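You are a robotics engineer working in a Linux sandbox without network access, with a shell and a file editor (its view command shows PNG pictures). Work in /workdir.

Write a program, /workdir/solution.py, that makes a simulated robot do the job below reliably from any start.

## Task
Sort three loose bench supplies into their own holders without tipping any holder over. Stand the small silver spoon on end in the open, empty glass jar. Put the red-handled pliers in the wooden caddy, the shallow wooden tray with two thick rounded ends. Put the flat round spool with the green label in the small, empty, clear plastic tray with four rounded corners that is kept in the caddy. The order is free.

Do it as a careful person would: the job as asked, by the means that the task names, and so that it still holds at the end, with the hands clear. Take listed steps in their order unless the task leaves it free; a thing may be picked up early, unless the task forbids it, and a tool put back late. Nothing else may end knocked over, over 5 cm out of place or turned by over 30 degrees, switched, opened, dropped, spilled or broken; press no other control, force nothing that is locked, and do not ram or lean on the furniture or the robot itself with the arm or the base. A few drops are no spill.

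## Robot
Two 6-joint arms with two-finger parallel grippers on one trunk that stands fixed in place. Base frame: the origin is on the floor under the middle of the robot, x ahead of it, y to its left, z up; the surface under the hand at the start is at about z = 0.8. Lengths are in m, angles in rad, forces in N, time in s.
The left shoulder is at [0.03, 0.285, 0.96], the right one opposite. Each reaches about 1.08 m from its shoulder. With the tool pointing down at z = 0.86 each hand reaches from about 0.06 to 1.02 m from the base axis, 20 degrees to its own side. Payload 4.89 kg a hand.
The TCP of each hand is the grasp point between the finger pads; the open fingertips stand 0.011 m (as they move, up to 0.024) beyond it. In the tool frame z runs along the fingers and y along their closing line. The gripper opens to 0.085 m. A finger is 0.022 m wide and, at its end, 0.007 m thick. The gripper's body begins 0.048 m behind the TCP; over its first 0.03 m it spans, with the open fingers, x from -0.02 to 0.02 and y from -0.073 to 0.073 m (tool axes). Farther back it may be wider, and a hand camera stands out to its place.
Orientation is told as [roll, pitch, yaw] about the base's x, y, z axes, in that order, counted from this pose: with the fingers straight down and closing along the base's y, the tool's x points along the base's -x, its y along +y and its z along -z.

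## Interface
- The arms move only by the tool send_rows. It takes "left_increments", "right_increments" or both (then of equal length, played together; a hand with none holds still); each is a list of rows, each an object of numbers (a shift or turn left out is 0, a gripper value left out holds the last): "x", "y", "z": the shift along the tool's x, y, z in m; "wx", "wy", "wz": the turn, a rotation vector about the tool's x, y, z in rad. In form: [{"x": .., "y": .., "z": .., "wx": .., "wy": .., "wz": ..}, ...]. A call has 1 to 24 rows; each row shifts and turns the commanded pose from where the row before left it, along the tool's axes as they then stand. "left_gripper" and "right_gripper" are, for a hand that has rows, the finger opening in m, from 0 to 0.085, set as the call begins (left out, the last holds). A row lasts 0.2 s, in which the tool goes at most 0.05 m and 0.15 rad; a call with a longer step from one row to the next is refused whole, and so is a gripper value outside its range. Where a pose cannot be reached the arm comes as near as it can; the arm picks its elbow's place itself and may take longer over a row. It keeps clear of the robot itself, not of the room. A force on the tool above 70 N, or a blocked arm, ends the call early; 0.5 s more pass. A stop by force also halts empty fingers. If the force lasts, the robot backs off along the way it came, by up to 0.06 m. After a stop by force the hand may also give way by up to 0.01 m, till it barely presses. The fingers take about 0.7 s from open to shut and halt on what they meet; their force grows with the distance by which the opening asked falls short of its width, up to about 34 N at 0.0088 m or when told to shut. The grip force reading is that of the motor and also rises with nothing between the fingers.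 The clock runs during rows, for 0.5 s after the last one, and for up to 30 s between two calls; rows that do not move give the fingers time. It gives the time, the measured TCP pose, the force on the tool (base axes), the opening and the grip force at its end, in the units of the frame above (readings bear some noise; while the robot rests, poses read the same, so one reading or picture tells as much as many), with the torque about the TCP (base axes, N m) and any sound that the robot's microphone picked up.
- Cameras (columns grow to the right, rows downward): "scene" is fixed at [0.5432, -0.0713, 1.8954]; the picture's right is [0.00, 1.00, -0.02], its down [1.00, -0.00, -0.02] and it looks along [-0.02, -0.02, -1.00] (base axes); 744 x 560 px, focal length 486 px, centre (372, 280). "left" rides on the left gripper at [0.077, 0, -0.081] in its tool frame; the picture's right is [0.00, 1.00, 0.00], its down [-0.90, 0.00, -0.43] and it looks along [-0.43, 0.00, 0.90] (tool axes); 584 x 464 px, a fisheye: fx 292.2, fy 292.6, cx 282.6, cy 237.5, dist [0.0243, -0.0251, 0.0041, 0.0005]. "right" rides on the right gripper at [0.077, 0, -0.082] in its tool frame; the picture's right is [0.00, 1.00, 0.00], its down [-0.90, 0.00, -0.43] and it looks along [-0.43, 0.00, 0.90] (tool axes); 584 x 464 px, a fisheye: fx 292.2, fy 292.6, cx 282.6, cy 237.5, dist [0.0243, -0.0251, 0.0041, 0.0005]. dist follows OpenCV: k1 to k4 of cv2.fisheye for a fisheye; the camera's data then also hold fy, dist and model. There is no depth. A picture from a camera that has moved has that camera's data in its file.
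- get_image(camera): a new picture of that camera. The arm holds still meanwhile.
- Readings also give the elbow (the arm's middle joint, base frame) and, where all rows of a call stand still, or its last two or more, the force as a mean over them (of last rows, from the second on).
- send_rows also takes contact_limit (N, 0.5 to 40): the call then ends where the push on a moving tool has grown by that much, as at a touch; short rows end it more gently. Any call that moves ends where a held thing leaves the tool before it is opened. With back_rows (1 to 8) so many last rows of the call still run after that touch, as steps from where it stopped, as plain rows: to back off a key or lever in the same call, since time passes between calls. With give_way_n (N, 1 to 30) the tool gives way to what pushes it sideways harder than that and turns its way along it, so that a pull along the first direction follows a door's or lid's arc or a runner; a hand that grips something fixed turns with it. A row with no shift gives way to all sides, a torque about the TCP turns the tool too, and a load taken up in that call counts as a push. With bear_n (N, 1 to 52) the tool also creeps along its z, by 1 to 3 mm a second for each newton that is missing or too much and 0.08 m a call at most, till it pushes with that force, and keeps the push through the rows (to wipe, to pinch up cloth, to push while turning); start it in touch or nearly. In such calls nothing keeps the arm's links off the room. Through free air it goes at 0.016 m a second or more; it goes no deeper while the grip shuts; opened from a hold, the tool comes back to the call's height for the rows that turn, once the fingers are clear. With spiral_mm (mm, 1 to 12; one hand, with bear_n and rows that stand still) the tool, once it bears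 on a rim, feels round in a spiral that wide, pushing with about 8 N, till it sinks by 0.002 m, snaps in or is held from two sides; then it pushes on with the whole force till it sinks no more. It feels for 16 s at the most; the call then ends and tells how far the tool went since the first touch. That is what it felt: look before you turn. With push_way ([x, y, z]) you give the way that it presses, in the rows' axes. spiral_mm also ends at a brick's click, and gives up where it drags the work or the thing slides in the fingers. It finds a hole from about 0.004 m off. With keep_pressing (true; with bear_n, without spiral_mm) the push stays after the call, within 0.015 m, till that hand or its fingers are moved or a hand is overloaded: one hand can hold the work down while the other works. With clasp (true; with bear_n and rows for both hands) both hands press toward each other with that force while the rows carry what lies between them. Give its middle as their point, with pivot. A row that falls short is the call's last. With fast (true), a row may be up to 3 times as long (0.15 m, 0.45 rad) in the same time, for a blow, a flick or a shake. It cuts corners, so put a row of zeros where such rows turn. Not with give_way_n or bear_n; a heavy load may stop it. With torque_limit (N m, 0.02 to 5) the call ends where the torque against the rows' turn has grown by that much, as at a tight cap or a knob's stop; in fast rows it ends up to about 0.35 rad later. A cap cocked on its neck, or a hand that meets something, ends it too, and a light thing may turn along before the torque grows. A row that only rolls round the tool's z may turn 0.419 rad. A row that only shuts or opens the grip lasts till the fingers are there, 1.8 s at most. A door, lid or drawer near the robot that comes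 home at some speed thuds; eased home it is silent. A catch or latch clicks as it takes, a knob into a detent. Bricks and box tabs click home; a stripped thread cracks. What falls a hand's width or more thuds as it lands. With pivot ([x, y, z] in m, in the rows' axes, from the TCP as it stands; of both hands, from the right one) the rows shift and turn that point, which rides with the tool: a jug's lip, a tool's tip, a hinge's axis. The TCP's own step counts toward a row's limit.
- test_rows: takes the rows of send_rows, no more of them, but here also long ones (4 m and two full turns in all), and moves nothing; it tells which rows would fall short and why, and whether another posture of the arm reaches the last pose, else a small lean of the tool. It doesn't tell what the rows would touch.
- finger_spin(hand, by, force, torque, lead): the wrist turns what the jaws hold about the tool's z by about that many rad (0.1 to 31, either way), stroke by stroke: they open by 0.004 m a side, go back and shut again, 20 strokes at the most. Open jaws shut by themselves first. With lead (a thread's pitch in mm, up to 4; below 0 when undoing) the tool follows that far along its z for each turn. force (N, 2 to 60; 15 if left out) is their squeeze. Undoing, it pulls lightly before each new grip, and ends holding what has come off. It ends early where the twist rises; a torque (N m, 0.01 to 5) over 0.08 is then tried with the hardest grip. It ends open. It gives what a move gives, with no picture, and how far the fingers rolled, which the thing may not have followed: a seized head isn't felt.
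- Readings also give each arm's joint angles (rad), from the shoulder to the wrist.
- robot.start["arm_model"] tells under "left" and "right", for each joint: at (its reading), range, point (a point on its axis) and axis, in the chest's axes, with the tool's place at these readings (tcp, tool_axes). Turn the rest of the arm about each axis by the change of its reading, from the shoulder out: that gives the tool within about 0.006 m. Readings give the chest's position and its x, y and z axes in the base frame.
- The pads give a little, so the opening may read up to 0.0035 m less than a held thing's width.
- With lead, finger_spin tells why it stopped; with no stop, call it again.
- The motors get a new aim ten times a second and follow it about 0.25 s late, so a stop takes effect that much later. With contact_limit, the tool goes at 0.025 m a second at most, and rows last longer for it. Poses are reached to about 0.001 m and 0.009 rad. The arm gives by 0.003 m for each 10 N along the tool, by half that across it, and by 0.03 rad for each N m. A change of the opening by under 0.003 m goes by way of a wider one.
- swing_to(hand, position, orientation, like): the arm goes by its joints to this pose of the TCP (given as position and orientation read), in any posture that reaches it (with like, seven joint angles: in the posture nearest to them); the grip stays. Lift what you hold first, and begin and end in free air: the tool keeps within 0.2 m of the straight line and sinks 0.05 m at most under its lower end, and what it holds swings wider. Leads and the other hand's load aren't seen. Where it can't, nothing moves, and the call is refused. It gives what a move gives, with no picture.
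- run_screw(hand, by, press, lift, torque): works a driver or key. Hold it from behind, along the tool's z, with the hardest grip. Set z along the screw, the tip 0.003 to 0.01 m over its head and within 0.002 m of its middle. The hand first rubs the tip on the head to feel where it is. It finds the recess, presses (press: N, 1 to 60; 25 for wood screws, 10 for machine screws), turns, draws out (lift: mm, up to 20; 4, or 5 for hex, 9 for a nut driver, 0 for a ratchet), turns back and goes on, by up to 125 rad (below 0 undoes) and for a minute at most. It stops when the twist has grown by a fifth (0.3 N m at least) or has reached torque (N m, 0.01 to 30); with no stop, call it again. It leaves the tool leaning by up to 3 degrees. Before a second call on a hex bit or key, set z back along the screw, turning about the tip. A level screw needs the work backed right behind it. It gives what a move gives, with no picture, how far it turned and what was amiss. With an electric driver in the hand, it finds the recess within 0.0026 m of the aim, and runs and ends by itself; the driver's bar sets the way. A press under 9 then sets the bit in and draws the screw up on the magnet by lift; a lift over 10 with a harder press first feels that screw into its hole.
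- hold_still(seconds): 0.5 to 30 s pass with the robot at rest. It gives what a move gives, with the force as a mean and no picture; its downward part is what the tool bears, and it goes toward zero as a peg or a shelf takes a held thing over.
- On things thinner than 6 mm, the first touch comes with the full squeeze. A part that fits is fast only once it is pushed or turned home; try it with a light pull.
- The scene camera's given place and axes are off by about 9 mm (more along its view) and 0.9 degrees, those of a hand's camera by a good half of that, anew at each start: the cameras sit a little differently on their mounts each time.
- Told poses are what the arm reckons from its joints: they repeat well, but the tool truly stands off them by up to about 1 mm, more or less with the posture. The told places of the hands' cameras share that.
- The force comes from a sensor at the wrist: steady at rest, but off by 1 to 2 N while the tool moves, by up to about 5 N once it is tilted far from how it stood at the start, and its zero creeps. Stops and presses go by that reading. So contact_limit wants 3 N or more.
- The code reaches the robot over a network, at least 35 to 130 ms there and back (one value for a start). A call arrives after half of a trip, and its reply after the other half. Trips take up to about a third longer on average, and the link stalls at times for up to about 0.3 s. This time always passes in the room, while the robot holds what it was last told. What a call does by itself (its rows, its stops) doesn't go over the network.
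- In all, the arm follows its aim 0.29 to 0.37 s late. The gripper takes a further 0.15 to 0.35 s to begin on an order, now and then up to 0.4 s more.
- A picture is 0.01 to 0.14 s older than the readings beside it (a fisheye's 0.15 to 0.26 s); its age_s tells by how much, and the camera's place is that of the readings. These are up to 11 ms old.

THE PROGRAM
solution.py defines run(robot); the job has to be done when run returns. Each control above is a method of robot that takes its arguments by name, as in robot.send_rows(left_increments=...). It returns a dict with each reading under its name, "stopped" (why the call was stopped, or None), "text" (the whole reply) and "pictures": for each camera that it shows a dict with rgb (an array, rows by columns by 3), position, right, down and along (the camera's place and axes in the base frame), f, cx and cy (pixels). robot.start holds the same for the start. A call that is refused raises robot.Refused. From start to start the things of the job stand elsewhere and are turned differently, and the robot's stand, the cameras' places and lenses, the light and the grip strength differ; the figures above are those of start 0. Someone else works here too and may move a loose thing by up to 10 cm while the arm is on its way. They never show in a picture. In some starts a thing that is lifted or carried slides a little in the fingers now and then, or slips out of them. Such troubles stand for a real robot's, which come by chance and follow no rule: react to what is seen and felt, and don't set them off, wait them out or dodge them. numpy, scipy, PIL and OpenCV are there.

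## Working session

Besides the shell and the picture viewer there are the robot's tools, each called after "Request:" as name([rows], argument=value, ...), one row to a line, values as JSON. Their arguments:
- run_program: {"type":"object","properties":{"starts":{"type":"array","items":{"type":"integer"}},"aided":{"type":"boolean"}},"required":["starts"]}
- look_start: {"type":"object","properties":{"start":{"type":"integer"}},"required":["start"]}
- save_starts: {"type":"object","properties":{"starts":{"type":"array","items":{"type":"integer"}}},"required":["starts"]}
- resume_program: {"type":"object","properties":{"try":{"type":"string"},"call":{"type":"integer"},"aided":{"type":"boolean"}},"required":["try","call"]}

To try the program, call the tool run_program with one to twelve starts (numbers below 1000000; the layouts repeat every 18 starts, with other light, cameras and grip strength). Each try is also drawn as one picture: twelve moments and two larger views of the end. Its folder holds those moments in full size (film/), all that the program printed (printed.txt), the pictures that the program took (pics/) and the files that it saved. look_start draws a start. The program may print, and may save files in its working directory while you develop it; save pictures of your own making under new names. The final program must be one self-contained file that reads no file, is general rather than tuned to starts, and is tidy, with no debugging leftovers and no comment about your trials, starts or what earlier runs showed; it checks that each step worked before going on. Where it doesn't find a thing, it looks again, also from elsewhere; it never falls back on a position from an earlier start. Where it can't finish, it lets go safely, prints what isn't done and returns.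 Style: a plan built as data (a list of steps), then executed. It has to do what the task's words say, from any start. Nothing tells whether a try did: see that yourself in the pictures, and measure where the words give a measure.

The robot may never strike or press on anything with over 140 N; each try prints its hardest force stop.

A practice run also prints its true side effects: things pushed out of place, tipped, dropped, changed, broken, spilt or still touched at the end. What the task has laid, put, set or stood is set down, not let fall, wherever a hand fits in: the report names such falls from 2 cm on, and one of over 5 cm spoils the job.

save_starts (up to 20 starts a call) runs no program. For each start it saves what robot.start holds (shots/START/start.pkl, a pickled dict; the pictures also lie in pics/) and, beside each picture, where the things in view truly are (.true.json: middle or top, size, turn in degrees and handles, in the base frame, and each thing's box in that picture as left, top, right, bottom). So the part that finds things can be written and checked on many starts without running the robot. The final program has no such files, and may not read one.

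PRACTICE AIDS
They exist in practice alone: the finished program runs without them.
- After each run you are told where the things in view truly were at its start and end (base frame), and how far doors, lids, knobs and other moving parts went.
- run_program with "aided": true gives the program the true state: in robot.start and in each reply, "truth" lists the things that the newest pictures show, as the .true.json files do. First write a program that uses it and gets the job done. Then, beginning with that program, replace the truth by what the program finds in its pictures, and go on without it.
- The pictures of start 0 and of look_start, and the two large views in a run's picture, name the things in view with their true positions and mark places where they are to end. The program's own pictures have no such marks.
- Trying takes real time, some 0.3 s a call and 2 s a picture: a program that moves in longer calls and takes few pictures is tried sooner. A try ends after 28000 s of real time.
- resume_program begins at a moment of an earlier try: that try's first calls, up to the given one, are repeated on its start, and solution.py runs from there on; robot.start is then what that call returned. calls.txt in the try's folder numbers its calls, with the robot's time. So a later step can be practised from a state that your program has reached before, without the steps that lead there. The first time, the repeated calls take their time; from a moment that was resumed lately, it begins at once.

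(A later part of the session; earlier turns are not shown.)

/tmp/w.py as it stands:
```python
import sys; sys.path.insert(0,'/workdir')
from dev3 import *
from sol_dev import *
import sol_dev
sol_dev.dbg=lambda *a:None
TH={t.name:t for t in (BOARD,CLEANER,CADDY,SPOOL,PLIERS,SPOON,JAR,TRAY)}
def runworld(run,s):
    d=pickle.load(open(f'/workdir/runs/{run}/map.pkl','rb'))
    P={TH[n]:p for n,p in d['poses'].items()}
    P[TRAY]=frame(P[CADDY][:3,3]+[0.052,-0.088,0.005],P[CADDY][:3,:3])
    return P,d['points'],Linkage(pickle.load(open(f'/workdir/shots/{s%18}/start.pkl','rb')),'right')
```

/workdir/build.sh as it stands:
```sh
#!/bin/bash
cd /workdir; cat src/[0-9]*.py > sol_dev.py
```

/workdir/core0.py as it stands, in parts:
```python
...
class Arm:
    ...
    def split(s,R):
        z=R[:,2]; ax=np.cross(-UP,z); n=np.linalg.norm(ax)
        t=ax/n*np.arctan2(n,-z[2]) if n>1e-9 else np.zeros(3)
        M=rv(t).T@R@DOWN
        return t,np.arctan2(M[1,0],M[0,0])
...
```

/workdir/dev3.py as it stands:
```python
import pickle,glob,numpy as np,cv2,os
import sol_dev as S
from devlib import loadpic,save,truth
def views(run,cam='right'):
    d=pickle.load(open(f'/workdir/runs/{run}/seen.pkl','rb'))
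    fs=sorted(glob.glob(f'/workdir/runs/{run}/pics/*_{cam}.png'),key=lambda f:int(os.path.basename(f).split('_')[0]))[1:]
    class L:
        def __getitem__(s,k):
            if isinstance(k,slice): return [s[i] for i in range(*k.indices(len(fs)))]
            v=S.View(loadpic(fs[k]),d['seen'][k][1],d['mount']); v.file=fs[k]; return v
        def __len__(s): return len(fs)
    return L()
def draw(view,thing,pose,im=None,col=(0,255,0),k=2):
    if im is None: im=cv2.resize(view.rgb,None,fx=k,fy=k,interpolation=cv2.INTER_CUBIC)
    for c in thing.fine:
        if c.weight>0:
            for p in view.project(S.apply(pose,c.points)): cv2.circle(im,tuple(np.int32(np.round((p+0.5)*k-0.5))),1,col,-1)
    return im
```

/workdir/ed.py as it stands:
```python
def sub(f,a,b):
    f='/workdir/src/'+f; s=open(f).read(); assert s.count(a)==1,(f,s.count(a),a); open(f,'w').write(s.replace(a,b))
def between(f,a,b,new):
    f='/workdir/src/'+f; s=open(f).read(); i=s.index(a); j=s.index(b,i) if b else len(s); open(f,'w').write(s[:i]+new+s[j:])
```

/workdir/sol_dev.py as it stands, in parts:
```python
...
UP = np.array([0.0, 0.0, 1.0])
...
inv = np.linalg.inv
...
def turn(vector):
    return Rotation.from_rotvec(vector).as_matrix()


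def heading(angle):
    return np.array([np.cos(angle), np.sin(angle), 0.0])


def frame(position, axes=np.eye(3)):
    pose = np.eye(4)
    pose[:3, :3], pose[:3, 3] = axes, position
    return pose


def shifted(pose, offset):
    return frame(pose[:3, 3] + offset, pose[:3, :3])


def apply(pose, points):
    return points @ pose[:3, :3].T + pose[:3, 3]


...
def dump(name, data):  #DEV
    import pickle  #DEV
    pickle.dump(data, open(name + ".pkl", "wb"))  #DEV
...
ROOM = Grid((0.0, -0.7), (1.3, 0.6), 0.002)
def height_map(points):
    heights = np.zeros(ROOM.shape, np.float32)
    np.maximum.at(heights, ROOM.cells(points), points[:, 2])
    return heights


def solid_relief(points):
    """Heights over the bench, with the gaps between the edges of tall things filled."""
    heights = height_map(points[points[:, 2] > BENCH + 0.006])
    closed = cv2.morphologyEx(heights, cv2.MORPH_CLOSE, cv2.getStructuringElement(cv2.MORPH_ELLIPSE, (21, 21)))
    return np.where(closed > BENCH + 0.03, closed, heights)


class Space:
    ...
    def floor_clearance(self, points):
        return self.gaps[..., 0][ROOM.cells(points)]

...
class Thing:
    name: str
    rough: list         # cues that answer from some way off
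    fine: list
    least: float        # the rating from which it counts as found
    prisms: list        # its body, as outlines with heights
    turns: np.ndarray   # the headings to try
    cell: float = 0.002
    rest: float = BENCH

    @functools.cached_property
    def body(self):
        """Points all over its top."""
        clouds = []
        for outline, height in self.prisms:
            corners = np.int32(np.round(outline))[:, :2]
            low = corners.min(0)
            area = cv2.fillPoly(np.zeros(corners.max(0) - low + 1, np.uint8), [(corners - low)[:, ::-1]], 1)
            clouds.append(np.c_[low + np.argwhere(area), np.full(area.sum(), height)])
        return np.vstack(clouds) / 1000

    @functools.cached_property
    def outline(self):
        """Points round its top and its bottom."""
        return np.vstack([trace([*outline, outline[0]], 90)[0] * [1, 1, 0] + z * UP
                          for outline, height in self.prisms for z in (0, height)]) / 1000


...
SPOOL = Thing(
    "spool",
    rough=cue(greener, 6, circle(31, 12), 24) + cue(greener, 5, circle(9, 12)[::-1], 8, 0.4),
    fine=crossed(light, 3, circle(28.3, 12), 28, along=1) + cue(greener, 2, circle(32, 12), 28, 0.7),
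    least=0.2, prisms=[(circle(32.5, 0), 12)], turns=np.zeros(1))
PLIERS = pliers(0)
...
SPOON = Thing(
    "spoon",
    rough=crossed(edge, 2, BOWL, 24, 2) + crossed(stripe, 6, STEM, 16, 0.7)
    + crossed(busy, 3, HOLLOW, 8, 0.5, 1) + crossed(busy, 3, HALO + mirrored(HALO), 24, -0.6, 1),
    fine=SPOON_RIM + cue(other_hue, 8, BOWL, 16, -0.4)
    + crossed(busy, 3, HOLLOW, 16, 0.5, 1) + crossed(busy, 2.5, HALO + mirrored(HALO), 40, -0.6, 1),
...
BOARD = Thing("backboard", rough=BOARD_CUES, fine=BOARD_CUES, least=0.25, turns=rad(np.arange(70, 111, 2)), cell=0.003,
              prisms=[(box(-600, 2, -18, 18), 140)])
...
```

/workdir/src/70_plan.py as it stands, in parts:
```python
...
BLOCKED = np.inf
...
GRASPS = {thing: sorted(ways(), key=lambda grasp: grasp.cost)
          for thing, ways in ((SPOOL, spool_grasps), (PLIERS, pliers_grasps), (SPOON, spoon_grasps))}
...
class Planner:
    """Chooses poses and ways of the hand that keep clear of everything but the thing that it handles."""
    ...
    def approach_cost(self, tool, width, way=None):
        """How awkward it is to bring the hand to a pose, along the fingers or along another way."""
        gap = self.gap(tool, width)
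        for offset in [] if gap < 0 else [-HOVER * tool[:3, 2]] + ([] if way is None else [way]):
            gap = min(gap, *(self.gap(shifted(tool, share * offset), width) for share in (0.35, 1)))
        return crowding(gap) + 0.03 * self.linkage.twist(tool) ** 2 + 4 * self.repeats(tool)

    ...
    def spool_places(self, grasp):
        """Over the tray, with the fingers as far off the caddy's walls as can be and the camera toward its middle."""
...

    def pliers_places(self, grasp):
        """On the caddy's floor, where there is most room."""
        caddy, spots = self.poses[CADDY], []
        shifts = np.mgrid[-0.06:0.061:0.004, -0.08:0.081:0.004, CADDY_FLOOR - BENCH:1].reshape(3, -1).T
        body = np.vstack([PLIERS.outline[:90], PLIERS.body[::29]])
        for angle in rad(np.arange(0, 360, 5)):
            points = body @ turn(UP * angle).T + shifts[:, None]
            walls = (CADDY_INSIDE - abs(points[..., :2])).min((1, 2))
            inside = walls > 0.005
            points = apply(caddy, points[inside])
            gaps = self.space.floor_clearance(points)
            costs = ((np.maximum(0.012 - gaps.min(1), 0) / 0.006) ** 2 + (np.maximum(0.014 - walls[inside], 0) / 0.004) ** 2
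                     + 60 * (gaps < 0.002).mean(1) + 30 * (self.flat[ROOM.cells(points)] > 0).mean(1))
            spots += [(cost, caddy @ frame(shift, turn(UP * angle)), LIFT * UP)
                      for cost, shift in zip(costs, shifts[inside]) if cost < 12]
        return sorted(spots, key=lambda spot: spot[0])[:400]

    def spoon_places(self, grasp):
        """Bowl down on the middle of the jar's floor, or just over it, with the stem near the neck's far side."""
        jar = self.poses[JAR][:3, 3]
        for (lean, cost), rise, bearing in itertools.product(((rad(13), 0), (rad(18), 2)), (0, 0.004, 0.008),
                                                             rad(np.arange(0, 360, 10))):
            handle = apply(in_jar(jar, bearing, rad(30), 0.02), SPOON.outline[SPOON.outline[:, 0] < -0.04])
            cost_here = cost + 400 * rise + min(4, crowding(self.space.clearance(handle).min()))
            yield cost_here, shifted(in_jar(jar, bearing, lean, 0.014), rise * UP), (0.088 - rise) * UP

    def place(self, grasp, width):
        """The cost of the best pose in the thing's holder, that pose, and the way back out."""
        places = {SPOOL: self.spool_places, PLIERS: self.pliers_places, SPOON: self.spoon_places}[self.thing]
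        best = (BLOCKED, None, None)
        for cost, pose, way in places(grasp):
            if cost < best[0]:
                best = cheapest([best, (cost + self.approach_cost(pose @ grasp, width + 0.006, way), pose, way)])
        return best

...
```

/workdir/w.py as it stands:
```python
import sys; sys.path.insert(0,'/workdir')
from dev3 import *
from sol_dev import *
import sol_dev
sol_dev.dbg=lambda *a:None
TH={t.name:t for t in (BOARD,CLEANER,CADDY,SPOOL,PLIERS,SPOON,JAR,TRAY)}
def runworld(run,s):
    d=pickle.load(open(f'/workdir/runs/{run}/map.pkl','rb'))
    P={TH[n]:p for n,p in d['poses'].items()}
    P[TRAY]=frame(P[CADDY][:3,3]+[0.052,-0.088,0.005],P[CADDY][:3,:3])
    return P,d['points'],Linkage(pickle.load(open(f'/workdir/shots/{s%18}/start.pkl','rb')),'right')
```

```bash
cd /workdir && cat > /tmp/e.py <<'EOF'
import sys; sys.path.insert(0,'/workdir')
from ed import *
P='70_plan.py'
sub(P,'''    def pliers_places(self, grasp):''','''    @functools.cached_property
    def pliers_places(self):''')
sub(P,'''    def spoon_places(self, grasp):''','''    def spoon_places(self):''')
sub(P,'''        places = {SPOOL: self.spool_places, PLIERS: self.pliers_places, SPOON: self.spoon_places}[self.thing]
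        best = (BLOCKED, None, None)
        for cost, pose, way in places(grasp):
''','''        places = (self.spool_places(grasp) if self.thing is SPOOL else
                  self.pliers_places if self.thing is PLIERS else self.spoon_places())
        best = (BLOCKED, None, None)
        for cost, pose, way in places:
''')
EOF
python3 /tmp/e.py && ./build.sh && cat > /tmp/g.py <<'EOF'
from w import *
import time
rng=np.random.default_rng(int(sys.argv[1])); bad=[]
runs=sorted(glob.glob('/workdir/runs/009_*')+glob.glob('/workdir/runs/011_*'))[int(sys.argv[1])::2]
for run in runs:
    run=run.split('/')[-1]; s=int(run.split('start')[1])
    P,R,L=runworld(run,s); out=[]
    for th in (SPOOL,PLIERS,SPOON):
        pl=Planner(L,R,P,th); bold=Planner(L,R[R[:,2]>0.818],P,th); n=f=0; p0=P[th]
        while n<40:
            p=shifted(p0,rng.uniform(0.04,0.1)*heading(rng.uniform(0,7)))@frame(0,turn(UP*rng.uniform(-.3,.3)))
            if pl.space.floor_clearance(apply(p,th.body[::3])).min()<0.002 or apply(inv(P[BOARD]),apply(p,th.outline))[:,1].max()>0.018: continue
            n+=1
            if not any(bold.approach_cost(shifted(p@g.pose,r*UP),g.opening)<BLOCKED for r in (0,0.006) for g in GRASPS[th]):
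                f+=1; bad.append((run,th.name,p))
        out.append(f'{th.name} {f}/{n}')
        if th is not SPOON: del P[th]
    print(run,' | '.join(out),flush=True)
pickle.dump(bad,open(f'/tmp/bad{sys.argv[1]}.pkl','wb'))
EOF
cd /tmp; (timeout 500 python3 g.py 0 > g0.txt 2>&1 &  timeout 500 python3 g.py 1 > g1.txt 2>&1; wait); cat g0.txt g1.txt | cut -c1-200 | tail -20; cd /workdir; grep -h "TRUE" runs/00[789]*/log.txt runs/011*/log.txt >/dev/null; for r in runs/00[789]_* runs/011_*; do grep -B6 "^!! no .* between\|^!! the fingers met" $r/log.txt | grep "TRUE" | sed "s|^|$(basename $r)|" | cut -c1-100; done
```

```text
009_start19 spool 0/40 | pliers 0/40 | spoon 0/40
009_start21 spool 0/40 | pliers 13/40 | spoon 12/40
009_start24 spool 0/40 | pliers 28/40 | spoon 0/40
011_start25 spool 0/40 | pliers 9/40 | spoon 3/40
011_start27 spool 0/40 | pliers 0/40 | spoon 0/40
011_start30 spool 0/40 | pliers 0/40 | spoon 0/40
011_start32 spool 2/40 | pliers 1/40 | spoon 0/40
011_start34 spool 3/40 | pliers 0/40 | spoon 0/40
009_start20 spool 0/40 | pliers 0/40 | spoon 3/40
009_start22 spool 0/40 | pliers 0/40 | spoon 2/40
009_start28 spool 0/40 | pliers 1/40 | spoon 0/40
011_start26 spool 0/40 | pliers 0/40 | spoon 0/40
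011_start29 spool 0/40 | pliers 0/40 | spoon 0/40
011_start31 spool 2/40 | pliers 14/40 | spoon 3/40
011_start33 spool 0/40 | pliers 7/40 | spoon 2/40
011_start35 spool 1/40 | pliers 0/40 | spoon 0/40
009_start19   TRUE spool (0.599, -0.104, 0.806) 166.0 0 (0.8, 0.811) in tool [ 1. 59. 17.]
009_start20   TRUE spool (0.66, -0.186, 0.806) -79.0 0 (0.8, 0.812) in tool [-53. -84.  17.]
009_start21   TRUE spool (0.455, -0.163, 0.806) -53.0 0 (0.8, 0.812) in tool [23. 50. 17.]
009_start22   TRUE pliers (0.802, -0.104, 0.808) 41.0 1 (0.798, 0.817) in tool [56. 20. 13.]
011_start35   TRUE spool (0.357, -0.136, 0.806) -99.0 0 (0.8, 0.812) in tool [-22. -54.  17.]
```

```bash
cd /tmp && cat > t.py <<'EOF'
from w import *
bad=pickle.load(open('/tmp/bad0.pkl','rb'))+pickle.load(open('/tmp/bad1.pkl','rb'))
ims=[]
for run in ('009_start21','009_start24','011_start25','011_start31','011_start33','011_start32'):
    P,R,L=runworld(run,int(run.split('start')[1]))
    h=np.maximum(solid_relief(R),height_map(np.vstack([apply(p,t.body) for t,p in P.items()]))); f=height_map(R)
    im=cv2.applyColorMap(np.uint8(np.clip((h-0.8)/0.14,0,1)*255),cv2.COLORMAP_JET); im[h==0]=(255,255,255); im[(h==0)&(f>0)]=(210,210,210)
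    im=cv2.resize(im,None,fx=2,fy=2,interpolation=cv2.INTER_NEAREST)
    for r,n,p in bad:
        if r==run:
            a,b=((apply(p,np.array([[-0.07,0,0],[0.07,0,0]])*(0.1 if n=='spool' else 1))[:,:2]-ROOM.low)/0.001).astype(int)
            cv2.arrowedLine(im,tuple(a[::-1].tolist()),tuple(b[::-1].tolist()),{'spool':(0,160,0),'pliers':(200,0,200),'spoon':(0,0,0)}[n],1+(n=='spool')*3,tipLength=0.08)
    ims.append(im[300:1200,300:800])
cv2.imwrite('/tmp/a.png',cv2.resize(np.hstack(ims),None,fx=0.62,fy=0.62,interpolation=cv2.INTER_AREA))
EOF
python3 t.py 2>&1 | tail -3 | cut -c1-200
```

```text
(no output)
```

View /tmp/a.png

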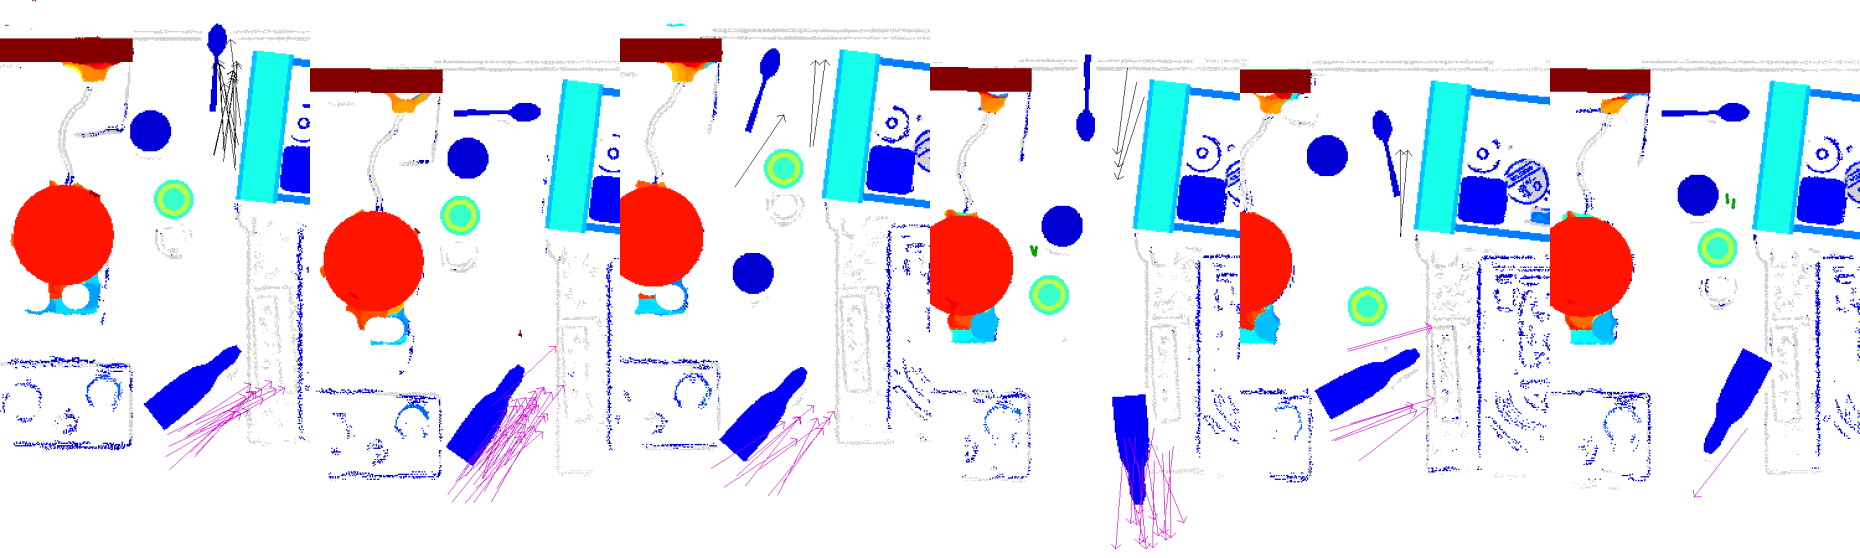

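```bash
cd /workdir; ls; wc -l src/*.py; cat src/10_head.py src/15_dev.py src/20_arm.py
```

```text
build.sh
caltest.py
capmap.py
core0.py
det.py
dev2.py
dev3.py
devlib.py
ed.py
lg.sh
log.txt
mont.py
mos.py
pics
runs
shots
sol_dev.py
solution.py
src
st.py
st2.py
start0
stats_grasp.py
tab.py
w.py
   78 src/10_head.py
   23 src/15_dev.py
  134 src/20_arm.py
  156 src/30_view.py
   80 src/40_map.py
  156 src/50_fit.py
  168 src/60_things.py
  230 src/70_plan.py
  561 src/80_work.py
 1586 total
import collections
import contextlib
import dataclasses
import functools
import itertools

import cv2
import numpy as np
from scipy import ndimage
from scipy.optimize import least_squares
from scipy.spatial import cKDTree
from scipy.spatial.transform import Rotation

UP = np.array([0.0, 0.0, 1.0])
DOWN = np.diag([-1.0, 1.0, -1.0])       # tool axes at orientation [0, 0, 0]
BENCH = 0.8
OPEN = 0.085
rad = np.radians
inv = np.linalg.inv


class Trouble(Exception):
    """A step did not have the effect that it should have."""


class DeadEnd(Trouble):
    """Trying the step again at once would not help."""


def unit(v):
    return v / np.linalg.norm(v, axis=-1, keepdims=True)


def turn(vector):
    return Rotation.from_rotvec(vector).as_matrix()


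def heading(angle):
    return np.array([np.cos(angle), np.sin(angle), 0.0])


def frame(position, axes=np.eye(3)):
    pose = np.eye(4)
    pose[:3, :3], pose[:3, 3] = axes, position
    return pose


def shifted(pose, offset):
    return frame(pose[:3, 3] + offset, pose[:3, :3])


def apply(pose, points):
    return points @ pose[:3, :3].T + pose[:3, 3]


def yaw(pose):
    return np.arctan2(pose[1, 0], pose[0, 0])


def halfway(first, second):
    change = inv(first) @ second
    return first @ frame(change[:3, 3] / 2, turn(Rotation.from_matrix(change[:3, :3]).as_rotvec() / 2))


def tool_axes(camera_side, pitch=0.0, roll=0.0):
    """Fingers down with the camera toward a heading; a pitch above 0 points them to that side."""
    return turn(UP * (camera_side + np.pi)) @ turn([0, pitch, 0]) @ turn([roll, 0, 0]) @ DOWN


def camera_pose(picture):
    axes = np.stack([picture["right"], picture["down"], picture["along"]], 1)
    return frame(picture["position"], Rotation.from_matrix(axes).as_matrix())


def fingertip(width):
    """How far the fingertips stand beyond the TCP at this opening."""
    return np.sqrt(0.05715 ** 2 - (width / 2 - 0.0049) ** 2) - 0.0322

def dbg(*a):  #DEV
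    with open("log.txt", "a") as f:  #DEV
        print(*a, file=f)  #DEV
def heard(reply):  #DEV
    return [l[:150] for l in reply["text"].split("\n") if "sound" in l or "short" in l or "heard" in l] or ""  #DEV
def show(pose):  #DEV
    return "%s %s" % (np.round(pose[:3, 3] * 1e3, 1), np.round(Rotation.from_matrix(pose[:3, :3]).as_euler("xyz", degrees=True), 1))  #DEV
def dump(name, data):  #DEV
    import pickle  #DEV
    pickle.dump(data, open(name + ".pkl", "wb"))  #DEV
np.set_printoptions(suppress=True, linewidth=200)  #DEV
NAMES = {"stretch cord spool": "spool", "pliers": "pliers", "bead spoon": "spoon", "empty bead jar": "jar", "clear spool tray": "tray", "wooden caddy": "caddy"}  #DEV
TRUE = {}  #DEV
def note_truth(reply, pose):  #DEV
    things = reply.get("truth") or []  #DEV
    things = things.get("things", []) if isinstance(things, dict) else things  #DEV
    for t in things:  #DEV
        name = NAMES.get(t["name"])  #DEV
        if name:  #DEV
            now = (tuple(t["centre"]), t.get("yaw"), t.get("tilt"), tuple(t.get("foot_top_z", ())))  #DEV
            if name in TRUE and TRUE[name] != now:  #DEV
                dbg("   TRUE", name, *now, "in tool", np.round(apply(inv(pose), np.array(t["centre"])) * 1e3))  #DEV
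            TRUE[name] = now  #DEV

# ---------------------------------------------------------------- the arm

CAMERA = frame([0.0769, 0, -0.0815], turn([0, rad(-25.5), 0]) @ turn(UP * np.pi / 2))     # in the tool frame


class Linkage:
    """Closed-form kinematics of one arm, in its elbow-up posture."""

    RADIUS = 0.047
    OUTWARD = 0.25      # turned farther to the right, the shoulder's housing stands out over the bench

    def __init__(self, start, hand):
        model = start["arm_model"][hand]
        chest = np.array(start["chest position"])
        point, axis = np.array(model["point"]) + chest, np.array(model["axis"])
        side = axis[1]

        def planar(v):
            return np.linalg.norm(v - side * (v @ side))

        wrist = point[5] + axis[5] * ((point[6] - point[5]) @ axis[5])
        self.foot = point[0]
        self.offset = (wrist - self.foot) @ side
        self.upper, self.fore = planar(point[3] - point[1]), planar(point[4] - point[3])
        self.knuckle = planar(wrist - point[4])
        self.tool = np.linalg.norm(np.array(model["tcp"]) + chest - wrist)
        self.twist_limit = model["range"][6][1] - 0.11

    def wrist(self, position, along):
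        """The wrist's centre, the normal of the arm's plane and the axis of the last joint but one."""
        centre = position - self.tool * along
        x, y = (centre - self.foot)[:2]
        azimuth = np.arctan2(y, x) - np.arcsin(np.clip(self.offset / np.hypot(x, y), -1, 1))
        side = heading(azimuth + np.pi / 2)
        return centre, side, unit(np.cross(along, side))

    def twist(self, pose):
        out = self.wrist(pose[:3, 3], pose[:3, 2])[2]
        return np.arctan2(out @ pose[:3, 1], -out @ pose[:3, 0])

    def line(self, start, goal, step):
        """Poses along a straight line of the TCP, on which the last joint turns evenly."""
        first, last = self.twist(start), self.twist(goal)

        def between(share):
            mixed = start + share * (goal - start)
            along, twist = unit(mixed[:3, 2]), first + share * (last - first)
            out = self.wrist(mixed[:3, 3], along)[2]
            x = -out * np.cos(twist) - np.cross(along, out) * np.sin(twist)
            return frame(mixed[:3, 3], np.stack([x, np.cross(along, x), along], 1))

        shares = np.linspace(0, 1, 60)
        samples = np.array([between(share) for share in shares])
        turns = Rotation.from_matrix((inv(samples[:-1]) @ samples[1:])[:, :3, :3]).magnitude()
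        shifts = np.linalg.norm(np.diff(samples[:, :3, 3], axis=0), axis=1)
        rows = np.r_[0, np.cumsum(np.maximum(shifts / step, turns / min(0.12, 5 * step)))]
        return [between(share) for share in np.interp(np.linspace(0, rows[-1], 2 + int(rows[-1])), rows, shares)]

    def spheres(self, pose, leeway=0.0):
        """Centres of spheres that cover forearm and wrist at this tool pose; None if it is out of reach.

        With a leeway of 1 the arm may go right up to its limits.
        """
        along = pose[:3, 2]
        centre, side, out = self.wrist(pose[:3, 3], along)
        inner = centre - self.knuckle * out
        end = inner - self.offset * side
        span = np.linalg.norm(end - self.foot)
        if leeway < max((0.2 - span) / 0.02, (span - self.upper - self.fore + 0.008) / 0.006,
                        (abs(along @ side - 0.05) - 0.9) / 0.03, (abs(self.twist(pose)) - self.twist_limit) / 0.09,
                        (side[0] - self.OUTWARD) / 0.03, (0.27 - np.hypot(*(centre - self.foot)[:2])) / 0.02):
            return None
        line = (end - self.foot) / span
        near = (span ** 2 + self.upper ** 2 - self.fore ** 2) / (2 * span)
        elbow = self.foot + line * near + np.cross(line, side) * np.sqrt(self.upper ** 2 - near ** 2)
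        links = [(elbow, end), (end - 0.03 * side, inner), (inner - 0.02 * out, centre),
                 (centre - 0.02 * along, centre + 0.1 * along)]
        return np.vstack([np.linspace(a, b, 7) for a, b in links])


class Arm:
    """Moves one hand and keeps its latest readings."""

    def __init__(self, robot, hand):
        self.robot, self.hand = robot, hand
        self.linkage = Linkage(robot.start, hand)
        self.offset = np.zeros(3)       # what the readings lack to agree with the camera's place
        self.read(robot.start)

    def read(self, reply):
        self.pose = frame(reply[self.hand + "_position"] + self.offset,
                          Rotation.from_euler("xyz", reply[self.hand + "_orientation"]).as_matrix() @ DOWN)
        self.width = reply[self.hand + "_width"]
        self.stopped = reply["stopped"]
        self.reply = reply  #DEV

    def send(self, rows, width=None, **options):
        options[self.hand + "_increments"] = rows
        if width is not None:
            options[self.hand + "_gripper"] = float(np.clip(width, 0, OPEN))
        self.read(self.robot.send_rows(**options))

    def move(self, *goals, step=0.04, width=None, touch=None):
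        """Go through the goals on straight lines; tells whether the move was stopped, as by a touch."""
        poses = [self.pose]
        for goal in goals:
            poses += self.linkage.line(poses[-1], goal, step)[1:]
        changes = [inv(a) @ b for a, b in zip(poses, poses[1:])]
        rows = [dict(zip(("x", "y", "z", "wx", "wy", "wz"),
                         map(float, [*change[:3, 3], *Rotation.from_matrix(change[:3, :3]).as_rotvec()])))
                for change in changes]
        options = {"contact_limit": touch} if touch else {}
        for first in range(0, len(rows), 24):
            self.send(rows[first:first + 24], width, **options)
            if self.stopped:
                break
        dbg("  move", self.hand[0], len(rows), "touch" if touch else "", np.round(self.pose[:3, 3], 4), "err", np.round((self.pose - poses[-1])[:3, 3] * 1e3, 1), np.round(Rotation.from_matrix((self.pose @ inv(poses[-1]))[:3, :3]).as_rotvec(), 3), "w", self.width, "F", self.reply[self.hand + "_contact_force"], "t", self.reply["clock"], (self.stopped or "")[:110], heard(self.reply))  #DEV
        return bool(self.stopped)

    def grip(self, width):
        self.send([{}], width)
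        dbg("  grip", round(width, 4), "->", self.width, self.reply[self.hand + "_grip_force"], "F", self.reply[self.hand + "_contact_force"], "t", self.reply["clock"], self.stopped or "", heard(self.reply))  #DEV

    def picture(self):
        """A picture from the hand's camera, once the arm has come to rest."""
        self.read(self.robot.hold_still(seconds=0.5))
        reply = self.robot.get_image(camera=self.hand)
        note_truth(reply, self.pose)  #DEV
        picture = reply["pictures"][self.hand]
        pose = camera_pose(picture) @ inv(CAMERA)
        self.offset += (pose - self.pose)[:3, 3]
        self.pose = pose
        return picture
```

```bash
cd /workdir; cat src/70_plan.py
```

```text
# ---------------------------------------------------------------- ways to take and to put

Grasp = collections.namedtuple("Grasp", "cost pose opening width direct")
HOVER, LIFT = 0.07, 0.048
DEEPEST_HOLD = 0.005        # with the fingertips farther below it, the spool would fall too far into the tray
BLOCKED = np.inf
MIDWAY = frame([0.55, -0.15, BENCH + 0.3], DOWN)


def grasp_at(x, side, pitch, width, height):
    """The tool's pose in a thing's frame that pinches it at x, with the shut fingertips at this height."""
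    axes, tip = tool_axes(side, pitch), fingertip(width)
    position = [x, 0, 0] - axes @ [-0.006 * np.clip(pitch / rad(25), -1, 1), 0, tip - 0.003]
    position[2] = height + tip * np.cos(pitch) + 0.011 * abs(np.sin(pitch))
    return frame(position, axes)


def tips_below(grasp, width):
    """How far the fingertips stand below the underside of what they hold."""
    corners = box(-0.011, 0.011, -width / 2 - 0.003, width / 2 + 0.003, fingertip(width))
    return -apply(grasp, np.array(corners))[:, 2].min()


def spool_grasps():
    """The spool can go into the tray if the upright fingers hold its upper half only."""
    for side, pitch, (opening, cost) in itertools.product(range(0, 360, 10), (0, -15, 15, -30, 30), ((0.083, 0), (0.072, 2))):
        yield Grasp(cost + abs(pitch) / 10, grasp_at(0, rad(side), rad(pitch), 0.064, 0.0 if pitch else 0.0045),
                    opening, 0.064, pitch == 0)


def pliers_grasps():
    sites = ((0.002, 0.048, 0), (-0.02, 0.051, 1.5), (-0.042, 0.052, 4))
    for (x, width, cost), side, pitch, skew, slack in itertools.product(
            sites, (0, 180), range(-40, 51, 10), (0, -6, 6, -12, 12), (0.02, 0.011)):
        cost += abs(pitch) / 8 + (skew / 7) ** 2 + side / 360 + (slack < 0.015)
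        yield Grasp(cost, grasp_at(x, rad(side + skew), rad(pitch), width, 0.0), width + slack, width, True)


def shutting_grasps():
    """Open pliers are narrowest at the front ends of their handles."""
    for (x, opening), side, pitch, skew in itertools.product(((0.012, 0.083), (0.02, 0.078)), (0, 180),
                                                             range(-50, 51, 10), (0, -8, 8)):
        yield Grasp(100 * x + (pitch / 20) ** 2 + (skew / 7) ** 2,
                    grasp_at(x, rad(side + skew), rad(pitch), 0.046, 0.002), opening, 0.046, False)


def spoon_grasps():
    """The spoon can go into the jar if it is held by the stem, with the hand leaning away from the bowl.

    Fingers that shut askew roll it over.
    """
    for x, side, pitch, skew in itertools.product((-0.019, -0.024, -0.031, -0.008, 0.008), (0, 180), range(-30, 41, 7),
                                                  (0, -4, 4, -8, 8, -12, 12)):
        direct = x < -0.015 and side == 0 and pitch > 10
        cost = (skew / 3) ** 2 + (((pitch - 22) / 12) ** 2 + ((x + 0.015) / 0.005) ** 2 if direct
                                  else (pitch / 20) ** 2 + 8 + 100 * abs(x))
        yield Grasp(cost, grasp_at(x, rad(side + skew), rad(pitch), 0.006, 0.0), 0.024, 0.006, direct)


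GRASPS = {thing: sorted(ways(), key=lambda grasp: grasp.cost)
          for thing, ways in ((SPOOL, spool_grasps), (PLIERS, pliers_grasps), (SPOON, spoon_grasps))}


def in_jar(jar, bearing, lean, off):
    """The spoon standing in the jar with its hollow toward a bearing and its stem so far off the neck's middle."""
    axes = turn(UP * bearing) @ turn([0, np.pi / 2 - lean, 0])
    tip = jar + UP * JAR_FLOOR + heading(bearing) * ((JAR_HEIGHT - JAR_FLOOR) * np.tan(lean) - off)
    return frame(tip - axes @ [0.071, 0, 0.009], axes)


def crowding(gap, ample=0.015):
    return BLOCKED if gap < 0.002 else (max(0.0, ample - gap) / 0.005) ** 2


def backed(tool, distance):
    return shifted(tool, -distance * tool[:3, 2])


def cheapest(options):
    return min(options, key=lambda option: option[0], default=(BLOCKED, None))


class Planner:
    """Chooses poses and ways of the hand that keep clear of everything but the thing that it handles."""

    def __init__(self, linkage, points, poses, thing=None, tried=()):
        self.linkage, self.points, self.poses, self.thing, self.tried = linkage, points, poses, thing, tried
        self.flat = height_map(points)
        bodies = [apply(pose, other.body) for other, pose in poses.items() if other is not thing]
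        self.space = Space(np.maximum(solid_relief(points), height_map(np.vstack(bodies))))

    def gap(self, tool, width, grasp=None, leeway=0.0):
        """The least distance from the arm, the hand and what it holds to anything else."""
        spheres = self.linkage.spheres(tool, leeway)
        if spheres is None:
            return -1.0
        local = hand_points(round(width, 3))
        points = apply(tool, local)
        gaps = [self.space.clearance(points).min(), points[local[:, 2] < -0.02, 2].min() - BENCH,
                np.minimum(self.space.clearance(spheres), spheres[:, 2] - BENCH - 0.08).min() - self.linkage.RADIUS - 0.01]
        if grasp is not None:
            points = apply(tool @ inv(grasp), self.thing.outline)
            gaps += [self.space.clearance(points).min(), points[:, 2].min() - BENCH]
        return min(gaps)

    def repeats(self, tool):
        """How often the fingertips have been tried at this place before."""
        return sum(np.hypot(*apply(tool - other, 0.02 * UP)[:2]) < 0.012 and abs(tool[:, 1] @ other[:, 1]) > 0.9
                   for other in self.tried)

    def covers(self, pose):
        """Whether the thing, in this pose, is over the caddy's floor or over anything else."""
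        if CADDY in self.poses and (abs((inv(self.poses[CADDY]) @ pose)[:2, 3]) < CADDY_INSIDE).all():
            return True
        return (self.space.floor_clearance(apply(pose, self.thing.body[::5])) == 0).mean() > 0.01

    def approach_cost(self, tool, width, way=None):
        """How awkward it is to bring the hand to a pose, along the fingers or along another way."""
        gap = self.gap(tool, width)
        for offset in [] if gap < 0 else [-HOVER * tool[:3, 2]] + ([] if way is None else [way]):
            gap = min(gap, *(self.gap(shifted(tool, share * offset), width) for share in (0.35, 1)))
        return crowding(gap) + 0.03 * self.linkage.twist(tool) ** 2 + 4 * self.repeats(tool)

    def route(self, start, goal, width, grasp=None):
        """The lowest clear way to a goal: up, across and down."""
        def raised(pose, z):
            pose = shifted(pose, UP * (z - pose[2, 3]))
            inward = unit((self.linkage.foot - pose[:3, 3]) * [1, 1, 0])
            tries = (shifted(pose, inward * pull) for pull in np.arange(0, 0.1, 0.01))
            return next((each for each in tries if self.linkage.spheres(each) is not None), pose)

        for detour, rise in itertools.product(([], [MIDWAY]), np.arange(0, 0.3, 0.015)):
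            corners = [raised(pose, max(start[2, 3], goal[2, 3]) + rise) for pose in (start, *detour, goal)]
            if all(self.gap(pose, width, grasp, 1) > 0.017
                   for a, b in zip(corners, corners[1:]) for pose in self.linkage.line(a, b, 0.02)):
                return [*corners, goal]
        raise Trouble("there is no clear way for the hand")

    def spool_places(self, grasp):
        """Over the tray, with the fingers as far off the caddy's walls as can be and the camera toward its middle."""
        if tips_below(grasp, 0.064) > DEEPEST_HOLD:
            return []
        poses = [frame(self.poses[TRAY][:3, 3] + 0.055 * UP, turn(UP * angle)) for angle in rad(np.arange(0, 360, 2))]
        tools = [inv(self.poses[CADDY]) @ pose @ grasp for pose in poses]
        fingers = np.array(box(-0.011, 0.011, -0.044, 0.044))
        rooms = [min(0.012, (CADDY_INSIDE - abs(apply(tool, fingers)[:, :2])).min()) for tool in tools]
        places = [(2000 * (max(rooms) - room) + 10 * np.hypot(*(tool @ CAMERA)[:2, 3]), pose, 0.01 * UP)
                  for pose, tool, room in zip(poses, tools, rooms)]
        return sorted(places, key=lambda place: place[0])

    def pliers_places(self):
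        """On the caddy's floor, where there is most room."""
        caddy, spots = self.poses[CADDY], []
        shifts = np.mgrid[-0.06:0.061:0.004, -0.08:0.081:0.004, CADDY_FLOOR - BENCH:1].reshape(3, -1).T
        body = np.vstack([PLIERS.outline[:90], PLIERS.body[::29]])
        for angle in rad(np.arange(0, 360, 5)):
            points = body @ turn(UP * angle).T + shifts[:, None]
            walls = (CADDY_INSIDE - abs(points[..., :2])).min((1, 2))
            inside = walls > 0.005
            points = apply(caddy, points[inside])
            gaps = self.space.floor_clearance(points)
            costs = ((np.maximum(0.012 - gaps.min(1), 0) / 0.006) ** 2 + (np.maximum(0.014 - walls[inside], 0) / 0.004) ** 2
                     + 60 * (gaps < 0.002).mean(1) + 30 * (self.flat[ROOM.cells(points)] > 0).mean(1))
            spots += [(cost, caddy @ frame(shift, turn(UP * angle)), LIFT * UP)
                      for cost, shift in zip(costs, shifts[inside]) if cost < 12]
        return sorted(spots, key=lambda spot: spot[0])[:400]

    def spoon_places(self):
        """Bowl down on the middle of the jar's floor, or just over it, with the stem near the neck's far side."""
        jar = self.poses[JAR][:3, 3]
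        for (lean, cost), rise, bearing in itertools.product(((rad(13), 0), (rad(18), 2)), (0, 0.004, 0.008),
                                                             rad(np.arange(0, 360, 10))):
            handle = apply(in_jar(jar, bearing, rad(30), 0.02), SPOON.outline[SPOON.outline[:, 0] < -0.04])
            cost_here = cost + 400 * rise + min(4, crowding(self.space.clearance(handle).min()))
            yield cost_here, shifted(in_jar(jar, bearing, lean, 0.014), rise * UP), (0.088 - rise) * UP

    def place(self, grasp, width):
        """The cost of the best pose in the thing's holder, that pose, and the way back out."""
        places = (self.spool_places(grasp) if self.thing is SPOOL else
                  self.pliers_places if self.thing is PLIERS else self.spoon_places())
        best = (BLOCKED, None, None)
        for cost, pose, way in places:
            if cost < best[0]:
                best = cheapest([best, (cost + self.approach_cost(pose @ grasp, width + 0.006, way), pose, way)])
        return best

    def spare_place(self, grasp, width, spots):
        """A bare spot of the bench, between the given ones, from which the thing is easy to take."""
        random, ideal, options = np.random.default_rng(0), GRASPS[self.thing][0], []
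        unmarked = ROOM.cell * cv2.distanceTransform(np.uint8(self.flat == 0), cv2.DIST_L2, 5)
        for shares in random.dirichlet(np.full(len(spots), 0.5), 2500):
            pose = frame(shares @ spots + [*random.normal(0, 0.015, 2), 0], turn(UP * random.uniform(0, 2 * np.pi)))
            points = apply(pose, self.thing.outline)
            room = min(self.space.floor_clearance(points).min(), unmarked[ROOM.cells(points)].min() + 0.005)
            if room > 0.01 and len(options) < 250:
                distance = np.linalg.norm(pose[:3, 3] - self.poses[self.thing][:3, 3])
                options.append((crowding(room, 0.025) + 5 * distance + self.approach_cost(pose @ grasp, width + 0.015)
                                + 2 * self.approach_cost(pose @ ideal.pose, ideal.opening), pose))
        return cheapest(options)

    def reachable(self, grasps):
        """Those of the grasps that the hand can make, with their costs; less deep only if need be.

        What is mapped as low may be a mere shadow, so the fingers may feel for it if they have no better place.
        """
        def awkwardness(tool, opening):
            cost = self.approach_cost(tool, opening)
            return cost if cost < BLOCKED else 9 + bold.approach_cost(tool, opening)

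        bold = Planner(self.linkage, self.points[self.points[:, 2] > BENCH + 0.018], self.poses, self.thing, self.tried)
        pose = self.poses[self.thing]
        ground = max(BENCH, apply(pose, self.thing.outline)[:, 2].min()) - 0.0015
        for rise in (0, 0.003, 0.006):
            raised = (grasp._replace(pose=shifted(grasp.pose, rise * UP)) for grasp in grasps)
            options = [(grasp.cost + awkwardness(pose @ grasp.pose, grasp.opening), grasp) for grasp in raised
                       if apply(pose @ grasp.pose, hand_points(grasp.width))[:, 2].min() > ground]
            if cheapest(options)[0] < BLOCKED:
                return sorted((option for option in options if option[0] < BLOCKED), key=lambda option: option[0])
        raise DeadEnd(f"the hand cannot get at the {self.thing.name}")

    def grasp(self):
        """The best grasp; it is not direct if the thing has to be set aside and taken anew."""
        best, options = (BLOCKED, None), self.reachable(GRASPS[self.thing])
        for cost, grasp in [option for option in options if option[1].direct][:6]:
            if cost < best[0] - 3:
                best = cheapest([best, (cost + self.place(grasp.pose, grasp.width)[0], grasp)])
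        dbg("  grasp options", len(options), "direct", round(best[0], 1), "any", round(options[0][0], 1))  #DEV
        return best[1] if best[0] < options[0][0] + 14 else options[0][1]._replace(direct=False)
```

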